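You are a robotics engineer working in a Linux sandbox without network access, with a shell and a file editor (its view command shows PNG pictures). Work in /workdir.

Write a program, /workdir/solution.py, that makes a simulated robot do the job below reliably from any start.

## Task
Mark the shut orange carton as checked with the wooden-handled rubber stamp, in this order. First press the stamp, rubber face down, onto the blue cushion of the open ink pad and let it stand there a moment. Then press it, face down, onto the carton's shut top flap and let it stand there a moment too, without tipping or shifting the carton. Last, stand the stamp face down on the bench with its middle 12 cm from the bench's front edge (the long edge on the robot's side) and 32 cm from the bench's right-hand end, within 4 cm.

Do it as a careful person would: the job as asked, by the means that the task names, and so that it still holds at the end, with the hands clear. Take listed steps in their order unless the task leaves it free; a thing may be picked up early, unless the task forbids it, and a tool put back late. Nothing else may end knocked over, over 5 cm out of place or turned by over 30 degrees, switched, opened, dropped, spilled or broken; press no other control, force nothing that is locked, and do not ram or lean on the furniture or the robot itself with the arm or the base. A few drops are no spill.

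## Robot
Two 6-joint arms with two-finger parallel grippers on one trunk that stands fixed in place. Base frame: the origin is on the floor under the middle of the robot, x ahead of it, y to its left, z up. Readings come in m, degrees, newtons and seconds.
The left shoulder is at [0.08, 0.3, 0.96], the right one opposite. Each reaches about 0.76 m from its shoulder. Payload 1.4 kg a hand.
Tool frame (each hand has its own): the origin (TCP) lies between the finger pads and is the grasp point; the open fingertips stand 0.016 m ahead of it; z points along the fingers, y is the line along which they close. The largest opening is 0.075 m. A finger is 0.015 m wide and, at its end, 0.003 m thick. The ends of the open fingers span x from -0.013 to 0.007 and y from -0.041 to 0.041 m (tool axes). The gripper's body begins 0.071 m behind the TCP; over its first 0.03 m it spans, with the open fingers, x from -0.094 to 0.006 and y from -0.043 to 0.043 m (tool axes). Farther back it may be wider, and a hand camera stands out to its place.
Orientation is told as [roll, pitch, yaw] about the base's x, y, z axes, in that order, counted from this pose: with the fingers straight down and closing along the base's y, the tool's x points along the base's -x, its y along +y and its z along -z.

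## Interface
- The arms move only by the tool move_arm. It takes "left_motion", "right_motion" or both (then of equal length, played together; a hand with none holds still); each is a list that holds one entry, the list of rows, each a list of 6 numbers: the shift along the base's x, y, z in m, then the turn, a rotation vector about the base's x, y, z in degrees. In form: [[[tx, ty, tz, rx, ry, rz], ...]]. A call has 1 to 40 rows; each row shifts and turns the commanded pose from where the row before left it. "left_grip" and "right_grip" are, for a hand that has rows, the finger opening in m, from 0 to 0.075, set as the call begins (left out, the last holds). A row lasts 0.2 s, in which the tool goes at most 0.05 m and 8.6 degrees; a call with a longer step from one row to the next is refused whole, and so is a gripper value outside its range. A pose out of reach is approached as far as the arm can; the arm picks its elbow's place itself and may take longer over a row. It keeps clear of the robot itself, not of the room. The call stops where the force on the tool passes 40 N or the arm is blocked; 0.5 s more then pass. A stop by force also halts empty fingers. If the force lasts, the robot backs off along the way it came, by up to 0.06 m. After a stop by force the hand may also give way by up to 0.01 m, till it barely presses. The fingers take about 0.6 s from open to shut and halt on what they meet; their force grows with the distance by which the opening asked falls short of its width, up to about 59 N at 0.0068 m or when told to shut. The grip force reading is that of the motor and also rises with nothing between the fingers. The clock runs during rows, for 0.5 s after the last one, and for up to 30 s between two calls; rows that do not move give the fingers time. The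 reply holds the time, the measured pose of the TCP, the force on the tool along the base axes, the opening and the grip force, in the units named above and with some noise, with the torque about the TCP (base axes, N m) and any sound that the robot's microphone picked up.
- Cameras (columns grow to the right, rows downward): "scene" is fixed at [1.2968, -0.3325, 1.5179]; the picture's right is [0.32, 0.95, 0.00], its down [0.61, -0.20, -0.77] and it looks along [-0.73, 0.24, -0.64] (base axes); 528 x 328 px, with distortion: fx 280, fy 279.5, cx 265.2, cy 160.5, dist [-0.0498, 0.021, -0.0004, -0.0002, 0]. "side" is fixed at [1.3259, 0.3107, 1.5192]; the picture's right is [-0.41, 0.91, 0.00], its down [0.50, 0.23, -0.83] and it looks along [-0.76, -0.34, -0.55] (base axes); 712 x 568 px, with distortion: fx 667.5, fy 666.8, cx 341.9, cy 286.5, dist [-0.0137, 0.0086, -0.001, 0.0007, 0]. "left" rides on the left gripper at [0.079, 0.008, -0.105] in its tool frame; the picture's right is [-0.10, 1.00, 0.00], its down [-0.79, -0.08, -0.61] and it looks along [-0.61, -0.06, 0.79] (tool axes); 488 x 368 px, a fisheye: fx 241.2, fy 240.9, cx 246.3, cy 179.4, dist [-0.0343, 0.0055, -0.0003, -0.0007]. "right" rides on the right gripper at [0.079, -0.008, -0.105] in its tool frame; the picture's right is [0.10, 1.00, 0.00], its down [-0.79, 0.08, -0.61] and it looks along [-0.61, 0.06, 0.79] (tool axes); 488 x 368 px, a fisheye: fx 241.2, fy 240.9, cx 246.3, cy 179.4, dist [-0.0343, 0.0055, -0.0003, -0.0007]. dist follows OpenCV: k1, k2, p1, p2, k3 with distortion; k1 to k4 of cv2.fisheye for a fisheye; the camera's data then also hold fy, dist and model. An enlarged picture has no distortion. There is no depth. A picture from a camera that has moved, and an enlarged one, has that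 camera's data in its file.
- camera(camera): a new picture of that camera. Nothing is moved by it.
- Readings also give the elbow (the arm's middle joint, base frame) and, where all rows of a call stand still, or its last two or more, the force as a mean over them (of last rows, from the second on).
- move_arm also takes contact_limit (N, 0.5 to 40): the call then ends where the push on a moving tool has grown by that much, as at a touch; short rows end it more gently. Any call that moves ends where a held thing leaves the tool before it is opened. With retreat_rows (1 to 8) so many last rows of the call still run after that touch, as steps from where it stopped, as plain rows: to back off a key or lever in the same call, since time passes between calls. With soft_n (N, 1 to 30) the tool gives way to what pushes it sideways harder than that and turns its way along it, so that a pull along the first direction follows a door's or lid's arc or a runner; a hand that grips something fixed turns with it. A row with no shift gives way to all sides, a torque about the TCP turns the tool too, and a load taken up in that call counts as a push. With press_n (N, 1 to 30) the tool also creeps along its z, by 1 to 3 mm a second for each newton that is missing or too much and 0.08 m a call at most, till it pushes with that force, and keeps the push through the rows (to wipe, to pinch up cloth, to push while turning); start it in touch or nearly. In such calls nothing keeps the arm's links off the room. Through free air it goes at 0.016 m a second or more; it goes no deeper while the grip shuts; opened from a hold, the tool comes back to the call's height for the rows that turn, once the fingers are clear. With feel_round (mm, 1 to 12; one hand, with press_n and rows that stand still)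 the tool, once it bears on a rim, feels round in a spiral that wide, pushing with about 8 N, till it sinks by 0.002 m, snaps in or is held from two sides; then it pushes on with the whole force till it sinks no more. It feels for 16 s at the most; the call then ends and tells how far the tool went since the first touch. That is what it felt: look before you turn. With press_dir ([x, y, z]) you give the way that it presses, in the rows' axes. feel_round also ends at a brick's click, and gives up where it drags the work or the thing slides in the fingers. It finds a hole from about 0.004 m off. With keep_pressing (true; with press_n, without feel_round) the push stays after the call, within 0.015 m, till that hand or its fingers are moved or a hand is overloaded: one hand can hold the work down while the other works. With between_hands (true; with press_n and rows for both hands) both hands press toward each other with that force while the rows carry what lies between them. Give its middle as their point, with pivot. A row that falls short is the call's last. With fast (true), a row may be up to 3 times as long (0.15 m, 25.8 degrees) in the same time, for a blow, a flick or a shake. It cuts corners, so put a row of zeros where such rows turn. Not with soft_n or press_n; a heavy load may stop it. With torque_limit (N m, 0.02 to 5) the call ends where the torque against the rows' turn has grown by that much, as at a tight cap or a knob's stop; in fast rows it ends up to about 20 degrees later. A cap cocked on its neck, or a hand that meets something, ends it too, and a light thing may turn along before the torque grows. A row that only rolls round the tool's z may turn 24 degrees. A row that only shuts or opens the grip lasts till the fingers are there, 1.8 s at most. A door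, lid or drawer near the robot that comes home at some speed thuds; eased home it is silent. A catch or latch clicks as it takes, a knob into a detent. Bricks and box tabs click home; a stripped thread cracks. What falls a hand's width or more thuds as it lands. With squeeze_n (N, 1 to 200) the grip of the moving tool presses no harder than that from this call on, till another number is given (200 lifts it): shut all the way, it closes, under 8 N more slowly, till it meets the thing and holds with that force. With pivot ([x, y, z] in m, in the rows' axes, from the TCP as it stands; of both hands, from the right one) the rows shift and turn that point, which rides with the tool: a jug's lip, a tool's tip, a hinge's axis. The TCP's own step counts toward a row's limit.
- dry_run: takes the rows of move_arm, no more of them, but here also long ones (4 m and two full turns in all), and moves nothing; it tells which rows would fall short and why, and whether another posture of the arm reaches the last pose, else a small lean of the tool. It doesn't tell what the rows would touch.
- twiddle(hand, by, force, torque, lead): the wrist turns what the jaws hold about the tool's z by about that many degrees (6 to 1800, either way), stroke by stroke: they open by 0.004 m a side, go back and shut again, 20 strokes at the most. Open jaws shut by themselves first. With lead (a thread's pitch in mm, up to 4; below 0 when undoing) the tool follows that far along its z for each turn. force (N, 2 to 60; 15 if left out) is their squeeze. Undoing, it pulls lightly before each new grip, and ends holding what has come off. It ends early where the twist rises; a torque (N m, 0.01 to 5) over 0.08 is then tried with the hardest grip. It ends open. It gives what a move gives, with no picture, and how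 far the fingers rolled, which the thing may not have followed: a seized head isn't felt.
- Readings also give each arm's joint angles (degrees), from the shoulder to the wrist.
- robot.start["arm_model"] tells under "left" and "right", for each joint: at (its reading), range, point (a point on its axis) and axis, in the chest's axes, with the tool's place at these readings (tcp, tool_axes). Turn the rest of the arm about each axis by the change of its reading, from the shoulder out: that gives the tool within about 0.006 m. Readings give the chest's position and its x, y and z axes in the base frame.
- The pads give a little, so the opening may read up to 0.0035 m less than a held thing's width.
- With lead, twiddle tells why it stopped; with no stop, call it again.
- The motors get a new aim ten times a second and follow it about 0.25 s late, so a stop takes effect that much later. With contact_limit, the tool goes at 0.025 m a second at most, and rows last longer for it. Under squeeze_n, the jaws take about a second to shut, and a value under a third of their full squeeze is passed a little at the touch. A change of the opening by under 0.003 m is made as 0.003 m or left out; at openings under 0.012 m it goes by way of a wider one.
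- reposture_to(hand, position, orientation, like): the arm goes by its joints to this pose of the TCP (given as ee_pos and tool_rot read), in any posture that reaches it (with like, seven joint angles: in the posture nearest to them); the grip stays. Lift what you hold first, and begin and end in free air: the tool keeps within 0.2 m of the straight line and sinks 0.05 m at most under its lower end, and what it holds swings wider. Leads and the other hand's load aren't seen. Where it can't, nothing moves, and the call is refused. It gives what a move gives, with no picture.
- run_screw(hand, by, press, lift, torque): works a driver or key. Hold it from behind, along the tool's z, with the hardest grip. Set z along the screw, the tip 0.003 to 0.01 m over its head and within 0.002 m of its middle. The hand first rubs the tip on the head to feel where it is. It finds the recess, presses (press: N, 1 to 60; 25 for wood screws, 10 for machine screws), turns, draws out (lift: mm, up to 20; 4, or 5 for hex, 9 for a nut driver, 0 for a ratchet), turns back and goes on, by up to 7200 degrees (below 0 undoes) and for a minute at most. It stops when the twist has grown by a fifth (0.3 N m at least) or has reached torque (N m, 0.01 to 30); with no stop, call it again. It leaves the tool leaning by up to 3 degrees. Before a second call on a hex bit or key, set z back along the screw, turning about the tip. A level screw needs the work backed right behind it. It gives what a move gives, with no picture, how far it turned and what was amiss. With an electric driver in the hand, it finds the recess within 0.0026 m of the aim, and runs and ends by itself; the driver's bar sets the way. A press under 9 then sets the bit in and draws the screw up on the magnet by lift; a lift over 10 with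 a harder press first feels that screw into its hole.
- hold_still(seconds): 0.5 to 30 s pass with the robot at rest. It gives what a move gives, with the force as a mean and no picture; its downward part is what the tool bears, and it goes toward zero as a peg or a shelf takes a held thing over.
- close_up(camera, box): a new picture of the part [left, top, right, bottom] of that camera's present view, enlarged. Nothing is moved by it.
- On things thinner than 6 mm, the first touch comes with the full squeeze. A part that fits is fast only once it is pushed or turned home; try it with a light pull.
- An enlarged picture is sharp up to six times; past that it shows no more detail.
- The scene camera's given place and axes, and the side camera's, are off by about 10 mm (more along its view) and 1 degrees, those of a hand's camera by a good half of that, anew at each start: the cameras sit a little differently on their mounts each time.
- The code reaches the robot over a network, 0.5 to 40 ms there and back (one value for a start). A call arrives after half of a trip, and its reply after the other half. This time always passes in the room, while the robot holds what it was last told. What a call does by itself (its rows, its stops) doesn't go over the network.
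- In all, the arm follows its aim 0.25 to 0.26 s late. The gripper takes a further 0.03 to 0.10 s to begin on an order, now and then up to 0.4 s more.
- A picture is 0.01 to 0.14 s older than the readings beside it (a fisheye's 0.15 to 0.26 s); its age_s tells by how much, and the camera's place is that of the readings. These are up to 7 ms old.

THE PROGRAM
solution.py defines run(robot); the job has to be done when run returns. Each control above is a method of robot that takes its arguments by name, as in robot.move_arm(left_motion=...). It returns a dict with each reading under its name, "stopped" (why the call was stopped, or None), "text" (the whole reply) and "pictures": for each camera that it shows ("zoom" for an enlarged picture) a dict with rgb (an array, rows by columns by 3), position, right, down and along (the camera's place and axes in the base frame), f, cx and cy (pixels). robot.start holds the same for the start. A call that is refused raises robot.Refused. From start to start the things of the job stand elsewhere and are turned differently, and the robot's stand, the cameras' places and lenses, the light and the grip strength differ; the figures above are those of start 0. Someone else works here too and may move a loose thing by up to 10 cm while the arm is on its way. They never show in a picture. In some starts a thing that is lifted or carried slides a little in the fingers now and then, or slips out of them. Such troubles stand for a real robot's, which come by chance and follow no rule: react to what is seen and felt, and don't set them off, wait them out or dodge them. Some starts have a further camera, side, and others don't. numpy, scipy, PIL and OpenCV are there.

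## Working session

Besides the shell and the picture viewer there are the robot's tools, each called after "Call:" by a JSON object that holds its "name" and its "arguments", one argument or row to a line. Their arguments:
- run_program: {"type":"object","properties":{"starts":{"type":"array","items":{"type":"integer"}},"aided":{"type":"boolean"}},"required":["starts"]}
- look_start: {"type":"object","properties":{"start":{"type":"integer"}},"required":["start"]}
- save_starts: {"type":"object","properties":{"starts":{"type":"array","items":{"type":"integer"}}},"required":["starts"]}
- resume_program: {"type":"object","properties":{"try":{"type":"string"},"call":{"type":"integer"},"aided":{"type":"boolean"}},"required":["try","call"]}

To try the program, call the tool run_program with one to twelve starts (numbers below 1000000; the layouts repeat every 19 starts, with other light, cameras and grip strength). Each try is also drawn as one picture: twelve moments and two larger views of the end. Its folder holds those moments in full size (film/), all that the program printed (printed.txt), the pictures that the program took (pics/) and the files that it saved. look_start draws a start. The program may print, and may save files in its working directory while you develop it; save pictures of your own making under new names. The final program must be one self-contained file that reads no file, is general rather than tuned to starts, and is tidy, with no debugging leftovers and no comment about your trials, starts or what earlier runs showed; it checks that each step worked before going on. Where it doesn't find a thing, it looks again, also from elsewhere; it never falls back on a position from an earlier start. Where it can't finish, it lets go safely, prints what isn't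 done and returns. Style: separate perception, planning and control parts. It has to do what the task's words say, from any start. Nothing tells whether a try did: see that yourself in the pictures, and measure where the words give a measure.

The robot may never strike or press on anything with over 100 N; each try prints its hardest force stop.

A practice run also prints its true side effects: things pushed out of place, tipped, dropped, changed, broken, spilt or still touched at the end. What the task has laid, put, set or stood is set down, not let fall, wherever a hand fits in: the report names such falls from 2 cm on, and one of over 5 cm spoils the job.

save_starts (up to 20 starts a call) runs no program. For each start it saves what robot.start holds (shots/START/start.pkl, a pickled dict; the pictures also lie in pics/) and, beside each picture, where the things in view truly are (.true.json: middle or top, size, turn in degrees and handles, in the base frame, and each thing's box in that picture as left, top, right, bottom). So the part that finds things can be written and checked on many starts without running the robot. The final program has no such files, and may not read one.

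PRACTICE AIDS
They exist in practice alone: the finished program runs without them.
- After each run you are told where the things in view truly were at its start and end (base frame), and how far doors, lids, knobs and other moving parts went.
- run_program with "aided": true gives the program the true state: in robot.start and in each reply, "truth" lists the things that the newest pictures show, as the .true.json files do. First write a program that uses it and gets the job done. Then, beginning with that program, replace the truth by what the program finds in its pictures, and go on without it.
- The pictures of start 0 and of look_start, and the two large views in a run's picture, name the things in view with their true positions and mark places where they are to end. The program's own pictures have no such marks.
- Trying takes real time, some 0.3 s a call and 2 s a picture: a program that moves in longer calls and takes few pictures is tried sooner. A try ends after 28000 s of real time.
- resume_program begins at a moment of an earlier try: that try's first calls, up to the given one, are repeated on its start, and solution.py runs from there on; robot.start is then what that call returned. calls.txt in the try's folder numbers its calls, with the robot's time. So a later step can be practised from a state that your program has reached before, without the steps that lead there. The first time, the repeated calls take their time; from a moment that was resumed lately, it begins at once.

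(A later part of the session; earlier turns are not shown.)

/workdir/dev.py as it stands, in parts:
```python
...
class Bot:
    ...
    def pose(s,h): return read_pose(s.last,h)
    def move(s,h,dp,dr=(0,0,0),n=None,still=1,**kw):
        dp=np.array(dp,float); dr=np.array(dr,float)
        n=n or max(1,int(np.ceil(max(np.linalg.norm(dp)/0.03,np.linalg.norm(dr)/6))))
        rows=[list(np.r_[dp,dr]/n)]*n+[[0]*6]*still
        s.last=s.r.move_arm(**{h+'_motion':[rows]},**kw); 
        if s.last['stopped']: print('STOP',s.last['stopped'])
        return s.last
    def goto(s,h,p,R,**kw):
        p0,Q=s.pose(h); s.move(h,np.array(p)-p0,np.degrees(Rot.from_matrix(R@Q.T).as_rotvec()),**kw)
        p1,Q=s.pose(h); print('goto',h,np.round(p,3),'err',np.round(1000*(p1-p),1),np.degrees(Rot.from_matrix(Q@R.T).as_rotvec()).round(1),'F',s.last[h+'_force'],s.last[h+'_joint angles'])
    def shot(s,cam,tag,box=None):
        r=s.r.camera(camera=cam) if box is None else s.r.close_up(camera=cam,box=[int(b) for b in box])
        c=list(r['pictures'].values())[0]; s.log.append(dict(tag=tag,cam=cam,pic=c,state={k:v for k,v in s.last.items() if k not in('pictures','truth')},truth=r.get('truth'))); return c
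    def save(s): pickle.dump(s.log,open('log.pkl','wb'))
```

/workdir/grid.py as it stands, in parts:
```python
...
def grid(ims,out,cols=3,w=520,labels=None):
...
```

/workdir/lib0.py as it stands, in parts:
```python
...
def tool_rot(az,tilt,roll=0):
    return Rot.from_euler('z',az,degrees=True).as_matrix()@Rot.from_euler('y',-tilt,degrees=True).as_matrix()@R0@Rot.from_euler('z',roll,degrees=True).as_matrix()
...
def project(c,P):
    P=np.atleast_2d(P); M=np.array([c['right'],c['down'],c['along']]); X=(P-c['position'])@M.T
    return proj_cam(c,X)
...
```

Call:
{"name": "run_program", "arguments": {
  "starts": [0],
  "aided": true
}}

```text
start 0: the program ran to its end; ended at 61 s after 72 calls; force stops 0; side effects: none; picture: runs/003_start0/film.png
truly, at the start (base frame, m): rubber stamp middle [0.396, 0.196, 0.799], turned 32.0 degrees; ink pad top [0.606, 0.03, 0.774], turned -74.0 degrees; carton flap middle [0.447, -0.11, 0.95], turned to -0.0 degrees (shut 0.0, open 150.0); packing bench top [0.61, 0.05, 0.76], turned -90.0 degrees; fan carton middle [0.45, -0.11, 0.855], turned -90.0 degrees; trim strip middle [0.615, 0.29, 0.801], turned 0.0 degrees; finished hand fan middle [0.626, 0.29, 0.783], turned 0.0 degrees; trim strip middle [0.615, 0.465, 0.801], turned 0.0 degrees; finished hand fan middle [0.626, 0.465, 0.783], turned 0.0 degrees; batch card middle [0.62, -0.12, 0.76], turned -90.0 degrees; fan head middle [0.714, 0.29, 0.788], turned to 0.0 degrees (shut 0.0, open 80.0); ink pad middle [0.641, 0.04, 0.768], turned -74.0 degrees; fan head middle [0.714, 0.465, 0.788], turned to 0.0 degrees (shut 0.0, open 80.0); battery cell middle [0.755, 0.395, 0.792], turned -90.0 degrees; battery cell middle [0.782, 0.388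, 0.792], turned -90.0 degrees; handle shell middle [0.765, 0.475, 0.766], turned -86.0 degrees
truly, at the end (base frame, m): rubber stamp middle [0.396, 0.196, 0.799], turned 32.0 degrees; ink pad top [0.606, 0.03, 0.774], turned -74.0 degrees; carton flap middle [0.447, -0.11, 0.95], turned to -0.0 degrees (shut 0.0, open 150.0); packing bench top [0.61, 0.05, 0.76], turned -90.0 degrees; fan carton middle [0.45, -0.11, 0.855], turned -90.0 degrees; ink pad middle [0.641, 0.04, 0.768], turned -74.0 degrees; trim strip middle [0.615, 0.29, 0.801], turned 0.0 degrees; finished hand fan middle [0.626, 0.29, 0.783], turned 0.0 degrees; batch card middle [0.62, -0.12, 0.76], turned -90.0 degrees; fan head middle [0.714, 0.29, 0.788], turned to 0.0 degrees (shut 0.0, open 80.0); trim strip middle [0.615, 0.465, 0.801], turned 0.0 degrees
truly, parts that move: carton flap turns from 0 (shut) to 150 (open) degrees: -0 at the start, -0 to -0 on the way, -0 at the end; fan head turns from 0 (shut) to 80 (open) degrees: 0 at the start, 0 to 0 on the way, 0 at the end; fan head turns from 0 (shut) to 80 (open) degrees: 0 at the start, 0 to 0 on the way, 0 at the end; fan head turns from 0 (shut) to 80 (open) degrees: 0 at the start, 0 to 0 on the way, 0 at the end
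0]
1 -2 [ 0.1 -1.  -0.1] [0.1, -59.3, -10.1] [-0.9, 1.0, 0.0]
1 -2 [-0.3 -1.5  0.1] [0.1, -59.3, -10.3] [-2.0, 0.7, -1.2]
1 -2 [ 0.  -1.8  0.2] [0.2, -59.3, -10.5] [-0.9, 0.5, 0.1]
1 -2 [-0.6 -2.   0. ] [0.4, -59.3, -10.7] [-2.0, 0.9, -0.7]
1 -2 [ 0.3 -1.7  0.4] [0.4, -59.4, -10.8] [-1.7, 0.3, 0.5]
1 2 [0.1 0.5 0.1] [0.4, -59.5, -10.7] [-0.2, 0.7, -0.6]
1 2 [0.  1.9 0. ] [0.4, -59.5, -10.6] [-0.2, -0.9, 0.6]
2 2 [0. 0. 0.] [0.4, -59.4, -10.5] [-3.7, 0.0, -2.3]
2 2 [ 0.6 -0.2  1.2] [0.4, -59.5, -10.5] [-0.5, -0.7, -1.6]
2 2 [-0.1 -0.1  0.7] [0.4, -59.4, -10.5] [-0.1, 0.0, -4.2]
2 2 [-0.1 -0.3  1.2] [0.4, -59.2, -10.5] [-0.4, -0.2, -4.1]
2 -2 [ 0.   0.2 -0.4] [0.4, -59.2, -10.5] [0.3, -1.1, 0.5]
2 -2 [0.  0.  0.2] [0.4, -59.2, -10.5] [0.7, -0.5, 0.1]
2 -2 [ 0.9 -0.6  1.3] [0.4, -59.6, -10.6] [3.1, -0.1, 0.0]
2 -2 [0.9 0.5 0.5] [0.4, -60.0, -10.5] [1.2, -0.9, 0.9]
2 -2 [-0.3  0.  -2.1] [0.4, -60.1, -10.5] [-1.5, -0.1, 1.9]
2 -2 [ 0.8 -0.2 -0.1] [0.4, -60.3, -10.5] [-0.8, -0.2, 2.1]
2 2 [-0.1 -0.2  0.1] [0.4, -60.3, -10.5] [-0.4, 0.4, 0.8]
2 2 [-0.2  0.3 -0.2] [0.4, -60.2, -10.5] [-0.8, -0.3, -0.2]
goto right [ 0.45 -0.15  1.05] err [-0.9 -0.8  4.4] [ 0.1 -0.1 -0.8] F [-4.1, -0.4, -2.5] [8.5, 14.3, 0.0, 79.1, 60.5, 45.6, -55.0]
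goto right [ 0.36 -0.3   1.05] err [ 0.1  2.5 -3.6] [0.6 0.  1.3] F [-2.1, 0.7, -2.8] [0.1, -1.0, 0.0, 90.2, 70.8, 89.1, -1.0]
goto left [0.5  0.15 1.  ] err [-0.5  1.5  3.2] [ 0.  -0.5  0.6] F [-8.5, 2.9, -4.2] [18.7, 37.1, 0.0, 49.8, 72.6, 89.9, -0.8]
goto left [0.45 0.15 1.02] err [ 2.4  1.  -5.2] [0.5 0.7 0.4] F [2.9, -0.8, 1.5] [20.1, 6.5, 0.0, 95.7, 38.6, 87.3, -3.6]
goto left [0.55 0.06 0.95] err [-3.8 -1.2  5.3] [-0.1 -0.6 -1.3] F [-2.1, 1.7, 1.1] [26.3, 30.0, 0.0, 81.4, 23.0, 89.4, -0.8]
goto left [0.6  0.03 0.88] err [ 3.8 -0.7  5.3] [-0.2 -0.3 -0.1] F [-0.6, 0.0, 1.5] [26.6, 41.7, 0.0, 89.2, -11.3, 90.4, 0.3]
goto left [0.7  0.03 0.88] err [-5.1 -2.9 -3.3] [0.  0.6 0.1] F [-6.5, 2.0, 0.9] [23.3, 59.2, 0.0, 66.1, -14.8, 90.4, 0.4]
goto left [0.5  0.03 1.05] err [ 7.6  1.4 -4.2] [-0.3 -0.2  0.3] F [3.9, -1.9, -1.1] [30.4, 11.4, 0.0, 99.8, 3.5, 87.8, -0.8]
goto left [ 0.45 -0.11  1.05] err [-7.8  0.6  2.8] [-0.3 -0.3 -0.4] F [-3.2, 5.5, -1.4] [47.2, 22.4, 0.0, 80.0, 17.1, 90.7, 0.3]
goto left [0.38 0.1  1.05] err [ 4.8 -2.6 -3.4] [ 0.5 -0.1  0.5] F [3.1, -2.7, 2.6] [32.1, -1.5, 0.0, 97.2, 44.5, 90.0, -0.7]
goto left [0.38 0.1  0.9 ] err [-1.3  1.3  6.8] [0.  0.  0.2] F [-0.7, -0.3, 1.1] [31.8, 1.2, 0.0, 127.1, 11.7, 89.4, -0.8]
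```

```bash
cd /workdir; head -24 runs/003_start0/printed.txt; cat > showlog.py <<'E'
import sys,pickle; from grid import grid
L=pickle.load(open(sys.argv[1]+'/log.pkl','rb')); idx=[int(i) for i in sys.argv[4:]] or range(len(L))
grid([L[i]['pic']['rgb'][:,:,::-1].copy() for i in idx],'v/a.png',int(sys.argv[2]),int(sys.argv[3]),[f"{i} {L[i]['cam']} {L[i]['tag']}" for i in idx])
E
python3 showlog.py runs/003_start0 4 420 2 3 5 6 7 8 9 10 11 12 13 14 15 16 17
```

```text
goto right [ 0.36 -0.3   1.02] err [-0.8 -0.5 -4.6] [-0.1  0.7  0.2] F [0.9, -0.4, -1.3] [0.0, -1.8, 0.0, 98.1, 64.4, 90.0, -0.2]
goto left [0.5  0.22 0.97] err [ 0.8  2.6 -1.6] [-0.1  0.7  0.2] F [4.0, 0.3, 0.0] [9.9, 2.1, 0.0, 123.8, -5.2, 89.9, 0.2]
zero [0.5008, 0.2225, 0.9684]
zero [0.5007, 0.2225, 0.9684]
0 2 [ 0.4 -0.4  0.3] [-0.4, -59.4, -9.6] [-1.1, 1.3, 0.4]
0 2 [ 0.1 -0.4  0. ] [-0.4, -59.4, -9.7] [-3.9, 1.1, -1.3]
0 2 [ 1.   0.1 -0.5] [-0.4, -59.4, -9.7] [-2.4, 1.5, 0.1]
0 2 [ 1.4 -0.6 -0.9] [-0.4, -59.3, -9.7] [-6.6, 1.6, -0.3]
0 -2 [-0.1  0.   0.1] [-0.4, -59.3, -9.7] [-1.7, -0.2, 0.8]
0 -2 [-0.1 -0.4  0.1] [-0.4, -59.3, -9.8] [1.1, 0.2, 0.4]
0 -2 [-0.6  0.  -0.2] [-0.4, -59.3, -9.8] [4.4, -0.6, 0.5]
0 -2 [-1.4  0.4 -0.1] [-0.4, -59.3, -9.8] [3.9, 0.5, 0.3]
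0 -2 [-1.7  0.2  0. ] [-0.4, -59.3, -9.8] [4.2, 1.1, 0.4]
0 -2 [-2.  -0.9 -0.3] [-0.3, -59.2, -9.9] [3.9, 0.8, 0.7]
0 2 [0.1 0.1 0. ] [-0.3, -59.2, -9.9] [1.8, 0.8, 0.3]
0 2 [0.2 0.3 0. ] [-0.3, -59.2, -9.9] [-3.1, 0.7, 0.1]
1 2 [0.1 1.7 0.3] [-0.3, -59.2, -9.8] [2.0, -1.1, 0.3]
1 2 [ 0.   0.5 -0.2] [-0.1, -59.3, -9.9] [1.8, -1.4, -0.1]
1 2 [ 0.6  2.3 -0.1] [0.0, -59.2, -9.9] [0.6, -0.3, 0.5]
1 2 [0.1 2.  0.3] [0.0, -59.3, -9.9] [1.9, -0.7, 0.4]
1 -2 [-0.2 -0.9 -0.1] [0.1, -59.3, -9.9] [0.7, -0.2, 0.0]
1 -2 [ 0.1 -1.  -0.1] [0.1, -59.3, -10.1] [-0.9, 1.0, 0.0]
1 -2 [-0.3 -1.5  0.1] [0.1, -59.3, -10.3] [-2.0, 0.7, -1.2]
1 -2 [ 0.  -1.8  0.2] [0.2, -59.3, -10.5] [-0.9, 0.5, 0.1]
```

View /workdir/v/a.png

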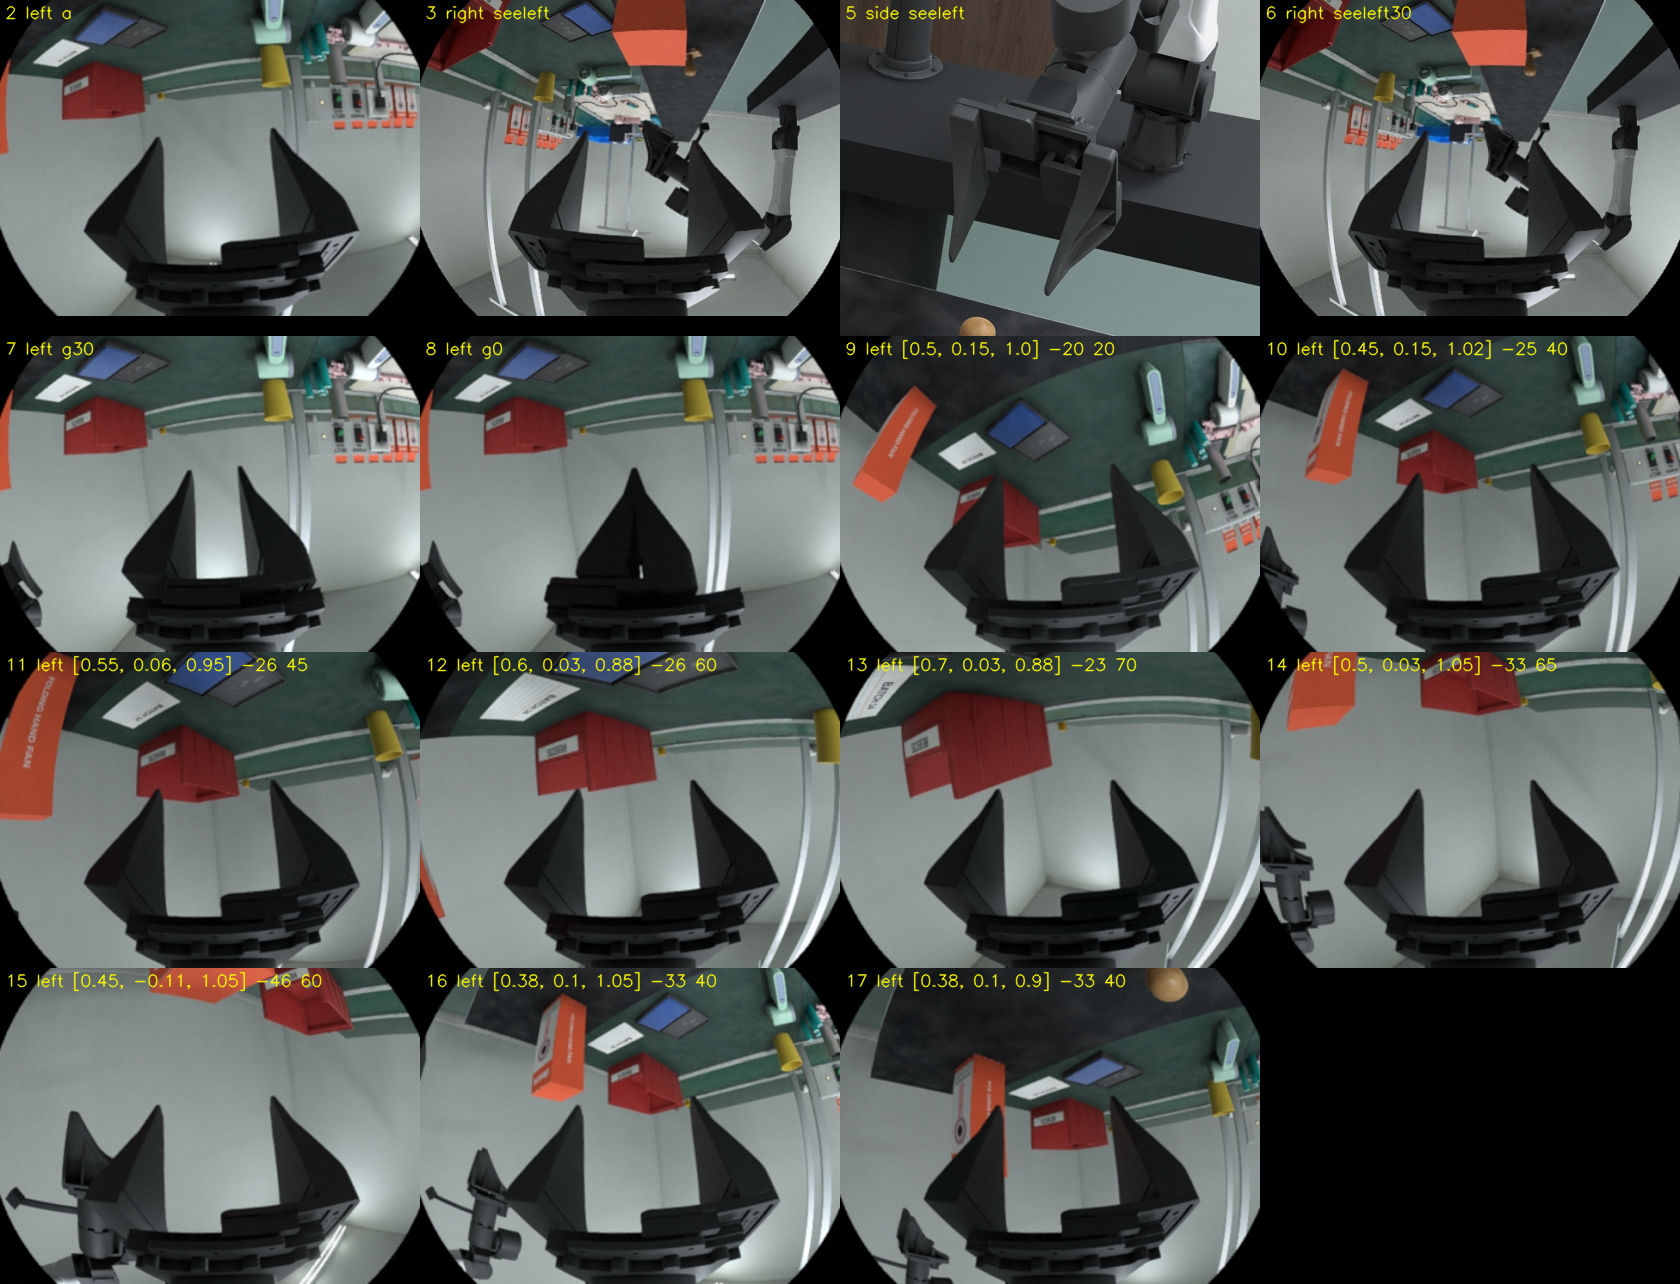

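```bash
cd /workdir; cat > solution.py <<'E'
import sys; sys.path.insert(0,'/workdir')
from dev import *
def zoom(b,cam,P,half,tag):
    c=b.shot(cam,tag); u=project(c,P)[0]
    return b.shot(cam,tag,[max(0,u[0]-half),max(0,u[1]-half),min(488,u[0]+half),min(368,u[1]+half)])
def run(robot):
    b=Bot(robot)
    b.goto('right',[0.36,-0.30,1.08],tool_rot(0,20))
    b.goto('right',[0.42,-0.22,1.08],tool_rot(0,50))
    b.goto('left',[0.40,0.25,1.05],tool_rot(-20,40))
    b.goto('left',[0.38,0.05,1.12],tool_rot(-85,55))
    p,R=b.pose('right'); zoom(b,'left',p+R@[0,0,-.1],120,'righthand')
    b.goto('left',[0.40,0.25,1.05],tool_rot(-20,40))
    b.goto('right',[0.36,-0.30,1.05],tool_rot(0,20))
    k=np.array([.396,.196,.823]); R=tool_rot(-17,55); a=np.array([np.cos(np.radians(-17)),np.sin(np.radians(-17)),0])
    b.goto('left',k-0.06*a+[0,0,.08],R); zoom(b,'left',k-[0,0,.02],70,'hover')
    b.goto('left',k-0.06*a+[0,0,.0],R); zoom(b,'left',k-[0,0,.02],80,'pre')
    b.goto('left',k,R); b.goto('left',k,R); zoom(b,'left',k-[0,0,.02],100,'at')
    c=robot.start['pictures']['side']; u=project(c,k)[0]; box=[u[0]-70,u[1]-60,u[0]+70,u[1]+50]
    b.shot('side','at',box)
    r=b.move('left',[0,0,0],left_grip=0.0,squeeze_n=25,still=5); print(r['text'],[t for t in r['truth'] if 'stamp' in t['name']])
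    zoom(b,'left',k-[0,0,.02],100,'shut'); b.shot('side','shut',box); print([t for t in b.log[-1]['truth'] if 'stamp' in t['name']])
    b.goto('left',k+[0,0,.06],R); b.shot('left','lift'); print([t for t in b.log[-1]['truth'] if 'stamp' in t['name']])
    R=tool_rot(-26,55)
    for z in (.05,.025):
        b.goto('left',[.606,.03,.837+z],R); b.shot('left',f'pad{z}'); print([t for t in b.log[-1]['truth'] if 'stamp' in t['name']])
    b.goto('left',[.5,.03,1.05],tool_rot(-35,55)); b.shot('left','up'); print([t for t in b.log[-1]['truth'] if 'stamp' in t['name']])
    R=tool_rot(-46,55)
    b.goto('left',[.45,-.11,1.035],R); b.shot('left','carton'); print([t for t in b.log[-1]['truth'] if 'stamp' in t['name']])
    for i in range(10):
        r=b.move('left',[0,0,-.004],still=2); print(r['left_ee_pos'],r['left_tool_rot'],r['left_force'],r.get('left_mean force'),r['left_moment'])
    b.shot('left','pressed');b.shot('side','pressed'); print([t for t in b.log[-1]['truth'] if 'stamp' in t['name'] or 'carton' in t['name']])
    b.goto('left',[.45,-.11,1.06],R)
    b.save()
E
```

```text
(no output)
```

Call:
{"name": "run_program", "arguments": {
  "starts": [0],
  "aided": true
}}

```text
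start 0: the program ran to its end; ended at 45 s after 46 calls; force stops 0; side effects: stamp is still touched; picture: runs/004_start0/film.png
truly, at the start (base frame, m): rubber stamp middle [0.396, 0.196, 0.799], turned 32.0 degrees; ink pad top [0.606, 0.03, 0.774], turned -74.0 degrees; carton flap middle [0.447, -0.11, 0.95], turned to -0.0 degrees (shut 0.0, open 150.0); packing bench top [0.61, 0.05, 0.76], turned -90.0 degrees; fan carton middle [0.45, -0.11, 0.855], turned -90.0 degrees; trim strip middle [0.615, 0.29, 0.801], turned 0.0 degrees; finished hand fan middle [0.626, 0.29, 0.783], turned 0.0 degrees; trim strip middle [0.615, 0.465, 0.801], turned 0.0 degrees; finished hand fan middle [0.626, 0.465, 0.783], turned 0.0 degrees; batch card middle [0.62, -0.12, 0.76], turned -90.0 degrees; fan head middle [0.714, 0.29, 0.788], turned to 0.0 degrees (shut 0.0, open 80.0); ink pad middle [0.641, 0.04, 0.768], turned -74.0 degrees; fan head middle [0.714, 0.465, 0.788], turned to 0.0 degrees (shut 0.0, open 80.0); battery cell middle [0.755, 0.395, 0.792], turned -90.0 degrees; battery cell middle [0.782, 0.388, 0.792], turned -90.0 degrees; handle shell middle [0.765, 0.475, 0.766], turned -86.0 degrees
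truly, at the end (base frame, m): rubber stamp middle [0.444, -0.107, 1.022], turned 3.0 degrees; ink pad top [0.606, 0.03, 0.774], turned -74.0 degrees; carton flap middle [0.447, -0.11, 0.95], turned to -0.0 degrees (shut 0.0, open 150.0); packing bench top [0.61, 0.05, 0.76], turned -90.0 degrees; fan carton middle [0.45, -0.11, 0.855], turned -90.0 degrees; batch card middle [0.62, -0.12, 0.76], turned -90.0 degrees; ink pad middle [0.641, 0.04, 0.768], turned -74.0 degrees
truly, parts that move: carton flap turns from 0 (shut) to 150 (open) degrees: -0 at the start, -0 to -0 on the way, -0 at the end; fan head turns from 0 (shut) to 80 (open) degrees: 0 at the start, 0 to 0 on the way, 0 at the end; fan head turns from 0 (shut) to 80 (open) degrees: 0 at the start, 0 to 0 on the way, 0 at the end; fan head turns from 0 (shut) to 80 (open) degrees: 0 at the start, 0 to 0 on the way, 0 at the end; top pedestal drawer slides from 0 (shut) to 455 (open) mm: 0 at the start, 0 to 0 on the way, 0 at the end
[26.4, 46.0, 0.0, 81.8, -2.5, 90.3, 0.3]
[{'name': 'rubber stamp', 'centre': [0.608, 0.03, 0.841], 'size': [0.062, 0.032, 0.078], 'yaw': 23.0, 'tilt': 0, 'foot_top_z': [0.802, 0.88], 'handles': [[0.608, 0.03, 0.863]]}]
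goto left [0.5  0.03 1.05] err [  0.1  -0.6 -16.3] [ 0.8  1.  -0. ] F [-4.3, 2.2, -4.7] [30.7, 17.0, 0.0, 87.0, 22.4, 86.6, -2.6]
[{'name': 'rubber stamp', 'centre': [0.499, 0.028, 1.008], 'size': [0.062, 0.032, 0.078], 'yaw': 14.0, 'tilt': 2, 'foot_top_z': [0.968, 1.047], 'handles': [[0.5, 0.028, 1.029]]}]
goto left [ 0.45  -0.11   1.035] err [-1.8  0.9 11.7] [-1.  -0.9 -0.9] F [-3.8, 5.8, -2.1] [46.4, 26.4, 0.0, 72.8, 24.6, 89.6, -0.2]
[{'name': 'rubber stamp', 'centre': [0.448, -0.112, 1.019], 'size': [0.062, 0.032, 0.078], 'yaw': 2.0, 'tilt': 1, 'foot_top_z': [0.979, 1.059], 'handles': [[0.448, -0.112, 1.041]]}]
[0.4487, -0.1096, 1.0462] [-0.1, -56.5, -46.8] [1.5, -0.9, 1.7] [1.99, -2.11, 2.03] [0.01, 0.04, -0.03]
[0.4476, -0.1091, 1.0392] [-0.1, -56.0, -46.8] [-0.8, 1.2, 0.9] [1.04, -0.01, 0.95] [0.07, 0.05, -0.05]
[0.448, -0.1097, 1.0369] [-0.1, -56.2, -46.8] [1.0, -0.8, 0.4] [1.8, -0.93, 1.96] [0.03, 0.03, -0.02]
[0.4475, -0.1093, 1.0321] [-0.1, -56.0, -46.8] [1.5, -0.8, 2.1] [2.28, -1.88, 1.57] [0.07, 0.04, -0.02]
[0.4478, -0.1095, 1.0288] [-0.1, -56.1, -46.8] [1.5, -0.5, 1.7] [2.18, -1.73, 1.62] [0.04, 0.07, -0.01]
[0.4472, -0.109, 1.0224] [-0.1, -55.8, -46.8] [1.5, -0.5, 1.9] [1.04, -0.34, 0.81] [0.01, 0.08, -0.07]
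[0.4483, -0.1096, 1.022] [-0.1, -56.2, -46.8] [0.9, -0.8, 2.0] [1.81, -1.44, 2.04] [0.04, 0.05, -0.03]
[0.4491, -0.111, 1.0194] [-0.1, -56.8, -46.8] [2.1, -2.8, 2.2] [3.37, -2.54, 3.07] [0.08, 0.09, -0.03]
[0.4504, -0.1125, 1.0195] [-0.1, -57.5, -46.8] [0.8, -2.3, 2.6] [1.4, -1.25, 2.41] [0.07, 0.1, -0.04]
[0.4515, -0.114, 1.0187] [-0.2, -58.2, -46.6] [2.7, -1.9, 2.9] [2.62, -2.53, 3.43] [0.04, 0.07, -0.01]
[{'name': 'rubber stamp', 'centre': [0.452, -0.117, 0.991], 'size': [0.062, 0.032, 0.078], 'yaw': 2.0, 'tilt': 1, 'foot_top_z': [0.952, 1.031], 'handles': [[0.451, -0.117, 1.013]]}, {'name': 'carton flap', 'centre': [0.447, -0.11, 0.95], 'moves': 'turns', 'axis': [0.0, 1.0, 0.0], 'pivot': [0.482, -0.11, 0.951], 'now': -0.0, 'shut_open': [0.0, 150.0]}, {'name': 'fan carton', 'centre': [0.45, -0.11, 0.855], 'size': [0.068, 0.064, 0.19], 'yaw': -90.0, 'tilt': 0, 'foot_top_z': [0.76, 0.95]}]
goto left [ 0.45 -0.11  1.06] err [ -4.2   4.7 -10.4] [ 1.5  1.3 -0.2] F [-5.3, 6.7, -4.7] [46.5, 28.1, 0.0, 67.4, 31.5, 90.4, 0.1]
```

```bash
cd /workdir; grep -v -E "^(right_|chest|left_elbow|left_joint)" runs/004_start0/printed.txt | head -30 | cut -c1-260; python3 showlog.py runs/004_start0 4 420 1 4 5 7 8 9 11 13 14 16 17 18
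```

```text
goto right [ 0.36 -0.3   1.08] err [ 1.3 -1.7 -3.1] [-0.3  0.7  0.1] F [0.0, -0.2, -1.7] [-0.2, 2.1, 0.0, 79.6, 79.0, 90.1, -0.4]
goto right [ 0.42 -0.22  1.08] err [-0.7 -0.6  2.1] [ 0.1 -0.2  0.1] F [4.7, 2.6, 4.4] [16.9, -11.2, 0.0, 103.0, 39.2, 102.8, 11.1]
goto left [0.4  0.25 1.05] err [-1.4  0.9 -0.1] [-0.1  0.6  0.5] F [2.8, -0.8, 1.7] [5.2, -9.2, 0.0, 103.0, 47.5, 80.8, -10.9]
goto left [0.38 0.05 1.12] err [ 0.9  1.7 -1.1] [-0.4 -0.8  0.5] F [-4.3, 0.8, -4.2] [23.9, 8.2, 0.0, 75.2, 60.7, 44.4, -45.5]
goto left [0.4  0.25 1.05] err [ 0.1 -3.8  1.3] [-0.8  0.4 -1.2] F [2.2, -1.1, 1.7] [5.3, -8.8, 0.0, 102.5, 47.6, 79.2, -11.8]
goto right [ 0.36 -0.3   1.05] err [-1.8  1.4 -0.1] [-0.1 -0.8 -0.3] F [-1.3, 0.6, -1.4] [0.4, -2.0, 0.0, 90.6, 70.7, 90.4, 0.7]
goto left [0.339 0.214 0.903] err [2.4 1.4 2.7] [0.  0.2 0.3] F [1.4, 1.7, 3.4] [16.8, -27.7, 0.0, 158.2, -5.3, 90.0, 0.1]
goto left [0.339 0.214 0.823] err [-0.6 -0.  -1. ] [ 0.1 -0.6  0.2] F [0.0, 1.2, 2.7] [17.8, -1.3, 0.0, 170.7, -44.8, 91.0, 0.3]
goto left [0.396 0.196 0.823] err [-2.9  1.2  0.2] [-0.2 -0.1  0.1] F [-2.2, 0.7, 0.9] [17.2, 9.0, 0.0, 157.6, -41.7, 90.1, 0.3]
goto left [0.396 0.196 0.823] err [-0.4  0.1 -0.5] [-0.2 -0.  -0. ] F [-2.4, 0.9, 1.2] [17.2, 9.6, 0.0, 156.9, -41.6, 90.1, 0.3]
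time_s: 23.9
left_ee_pos: [0.3957, 0.1966, 0.8217]
left_tool_rot: [0.0, -54.7, -17.0]
left_force: [-2.1, -0.1, 0.9]
left_mean force: [-1.21, 0.54, 0.23]
left_moment: [-0.01, -0.09, 0.0]
left_gripper_width: 0.0301
left_gripper_force: 22.3
left joints allow a turn about the tool's z of: [120.0, -120.0]
[{'name': 'rubber stamp', 'centre': [0.396, 0.196, 0.799], 'size': [0.062, 0.032, 0.078], 'yaw': 32.0, 'tilt': 0, 'foot_top_z': [0.76, 0.838], 'handles': [[0.396, 0.196, 0.821]]}]
goto left [0.396 0.196 0.883] err [-2.9  0.7 -6.5] [ 0.5  1.5 -0.2] F [-0.1, 0.3, -3.3] [17.3, -5.7, 0.0, 151.2, -18.9, 90.1, 0.0]
[{'name': 'rubber stamp', 'centre': [0.393, 0.197, 0.853], 'size': [0.062, 0.032, 0.078], 'yaw': 32.0, 'tilt': 1, 'foot_top_z': [0.813, 0.892], 'handles': [[0.393, 0.197, 0.875]]}]
goto left [0.606 0.03  0.887] err [3.2 0.3 5.1] [-0.6 -1.4  0.8] F [-6.2, 3.6, 0.2] [26.4, 43.2, 0.0, 81.8, -1.4, 91.0, 0.6]
[{'name': 'rubber stamp', 'centre': [0.611, 0.032, 0.867], 'size': [0.062, 0.032, 0.078], 'yaw': 24.0, 'tilt': 1, 'foot_top_z': [0.827, 0.907], 'handles': [[0.61, 0.032, 0.889]]}]
goto left [0.606 0.03  0.862] err [ 1.6 -1.2  4.6] [-0.   0.2 -0.1] F [-0.7, 0.9, 1.0] [26.4, 46.0, 0.0, 81.8, -2.5, 90.3, 0.3]
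[{'name': 'rubber stamp', 'centre': [0.608, 0.03, 0.841], 'size': [0.062, 0.032, 0.078], 'yaw': 23.0, 'tilt': 0, 'foot_top_z': [0.802, 0.88], 'handles': [[0.608, 0.03, 0.863]]}]
goto left [0.5  0.03 1.05] err [  0.1  -0.6 -16.3] [ 0.8  1.  -0. ] F [-4.3, 2.2, -4.7] [30.7, 17.0, 0.0, 87.0, 22.4, 86.6, -2.6]
[{'name': 'rubber stamp', 'centre': [0.499, 0.028, 1.008], 'size': [0.062, 0.032, 0.078], 'yaw': 14.0, 'tilt': 2, 'foot_top_z': [0.968, 1.047], 'handles': [[0.5, 0.028, 1.029]]}]
goto left [ 0.45  -0.11   1.035] err [-1.8  0.9 11.7] [-1.  -0.9 -0.9] F [-3.8, 5.8, -2.1] [46.4, 26.4, 0.0, 72.8, 24.6, 89.6, -0.2]
[{'name': 'rubber stamp', 'centre': [0.448, -0.112, 1.019], 'size': [0.062, 0.032, 0.078], 'yaw': 2.0, 'tilt': 1, 'foot_top_z': [0.979, 1.059], 'handles': [[0.448, -0.112, 1.041]]}]
```

View /workdir/v/a.png

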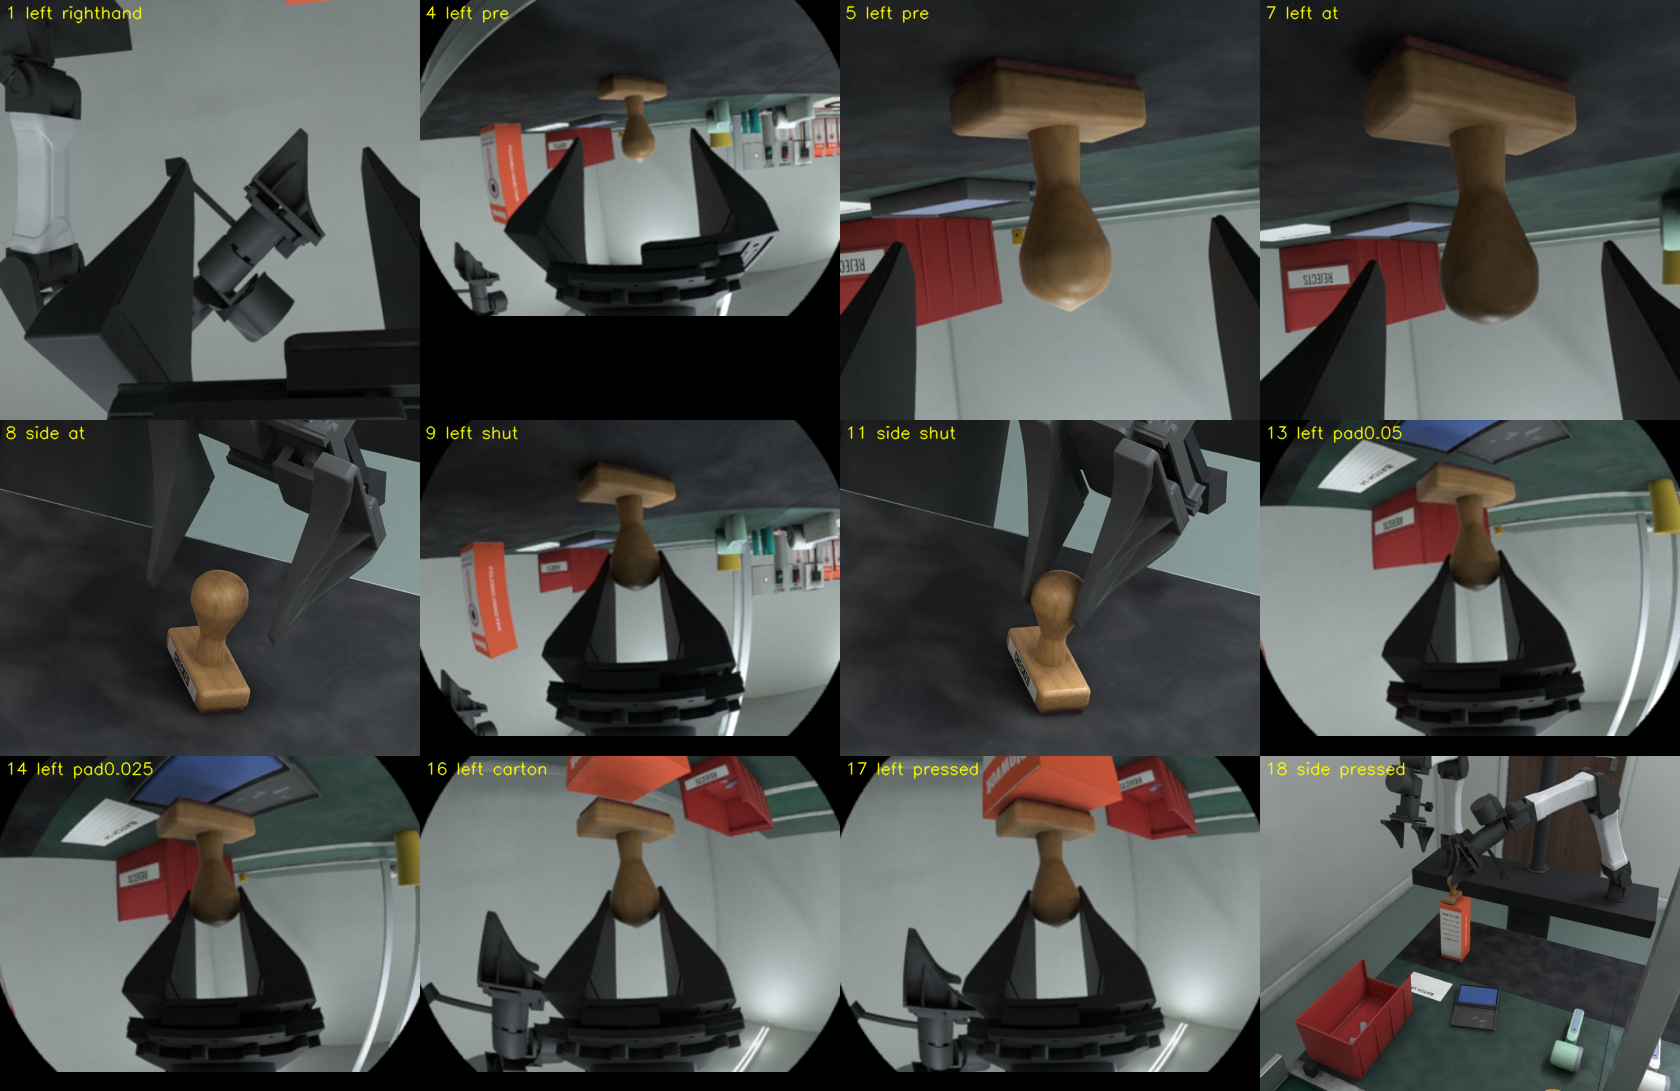

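```bash
cd /workdir; cat > solution.py <<'E'
import sys,io,contextlib; sys.path.insert(0,'/workdir')
from dev import *
def run(robot):
  with contextlib.redirect_stdout(io.StringIO()):
    b=Bot(robot); T={}
    def upd(tr):
        for t in tr: T[t['name'],'top' in t]=t
    upd(robot.start['truth'])
    def shot(*a):
        b.shot(*a); upd(b.log[-1]['truth']); b.log[-1]['T']=dict(T)
    for c in ('scene','left','right'): shot(c,'start')
    b.goto('right',[0.30,-0.33,0.95],tool_rot(0,0));  shot('right','corner0')
    b.goto('right',[0.32,-0.30,1.04],tool_rot(10,10)); shot('right','corner1')
    b.goto('right',[0.36,-0.22,1.10],tool_rot(30,25)); shot('right','survey')
    b.goto('right',[0.42,-0.33,1.12],tool_rot(-5,65)); shot('right','tips'); shot('right','tipsz',[160,120,350,220])
    b.goto('right',[0.30,-0.45,1.08],tool_rot(-30,25))
    b.goto('left',[0.36,0.22,1.04],tool_rot(-20,10)); shot('left','survey0')
    b.goto('left',[0.40,0.15,1.10],tool_rot(-25,25)); shot('left','survey1'); shot('scene','survey1')
    b.goto('left',[0.45,0.18,1.10],tool_rot(-20,65)); shot('left','tips'); shot('left','tipsz',[160,120,350,220])
    for name,key,up,back,tilts in (('carton',('fan carton',False),.095+.063+.04,.07,(60,70)),('pad',('ink pad',True),.063+.05,.07,(60,70)),('stamp',('rubber stamp',False),.024+.05,.05,(55,35))):
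        for t in tilts:
            P=np.array(T[key].get('centre',T[key].get('top'))); az=np.arctan2(P[1]-.3,P[0]-.06); p=P+[-back*np.cos(az),-back*np.sin(az),up]
            if t==tilts[0]:
                p0=b.pose('left')[0]; b.move('left',[0,0,max(0.001,1.06-p0[2])]); b.goto('left',[p[0]-.05*np.cos(az),p[1]-.05*np.sin(az),1.06],tool_rot(np.degrees(az),t))
            b.goto('left',p,tool_rot(np.degrees(az),t)); shot('left',f'{name}{t}')
    b.save()
E
```

```text
(no output)
```

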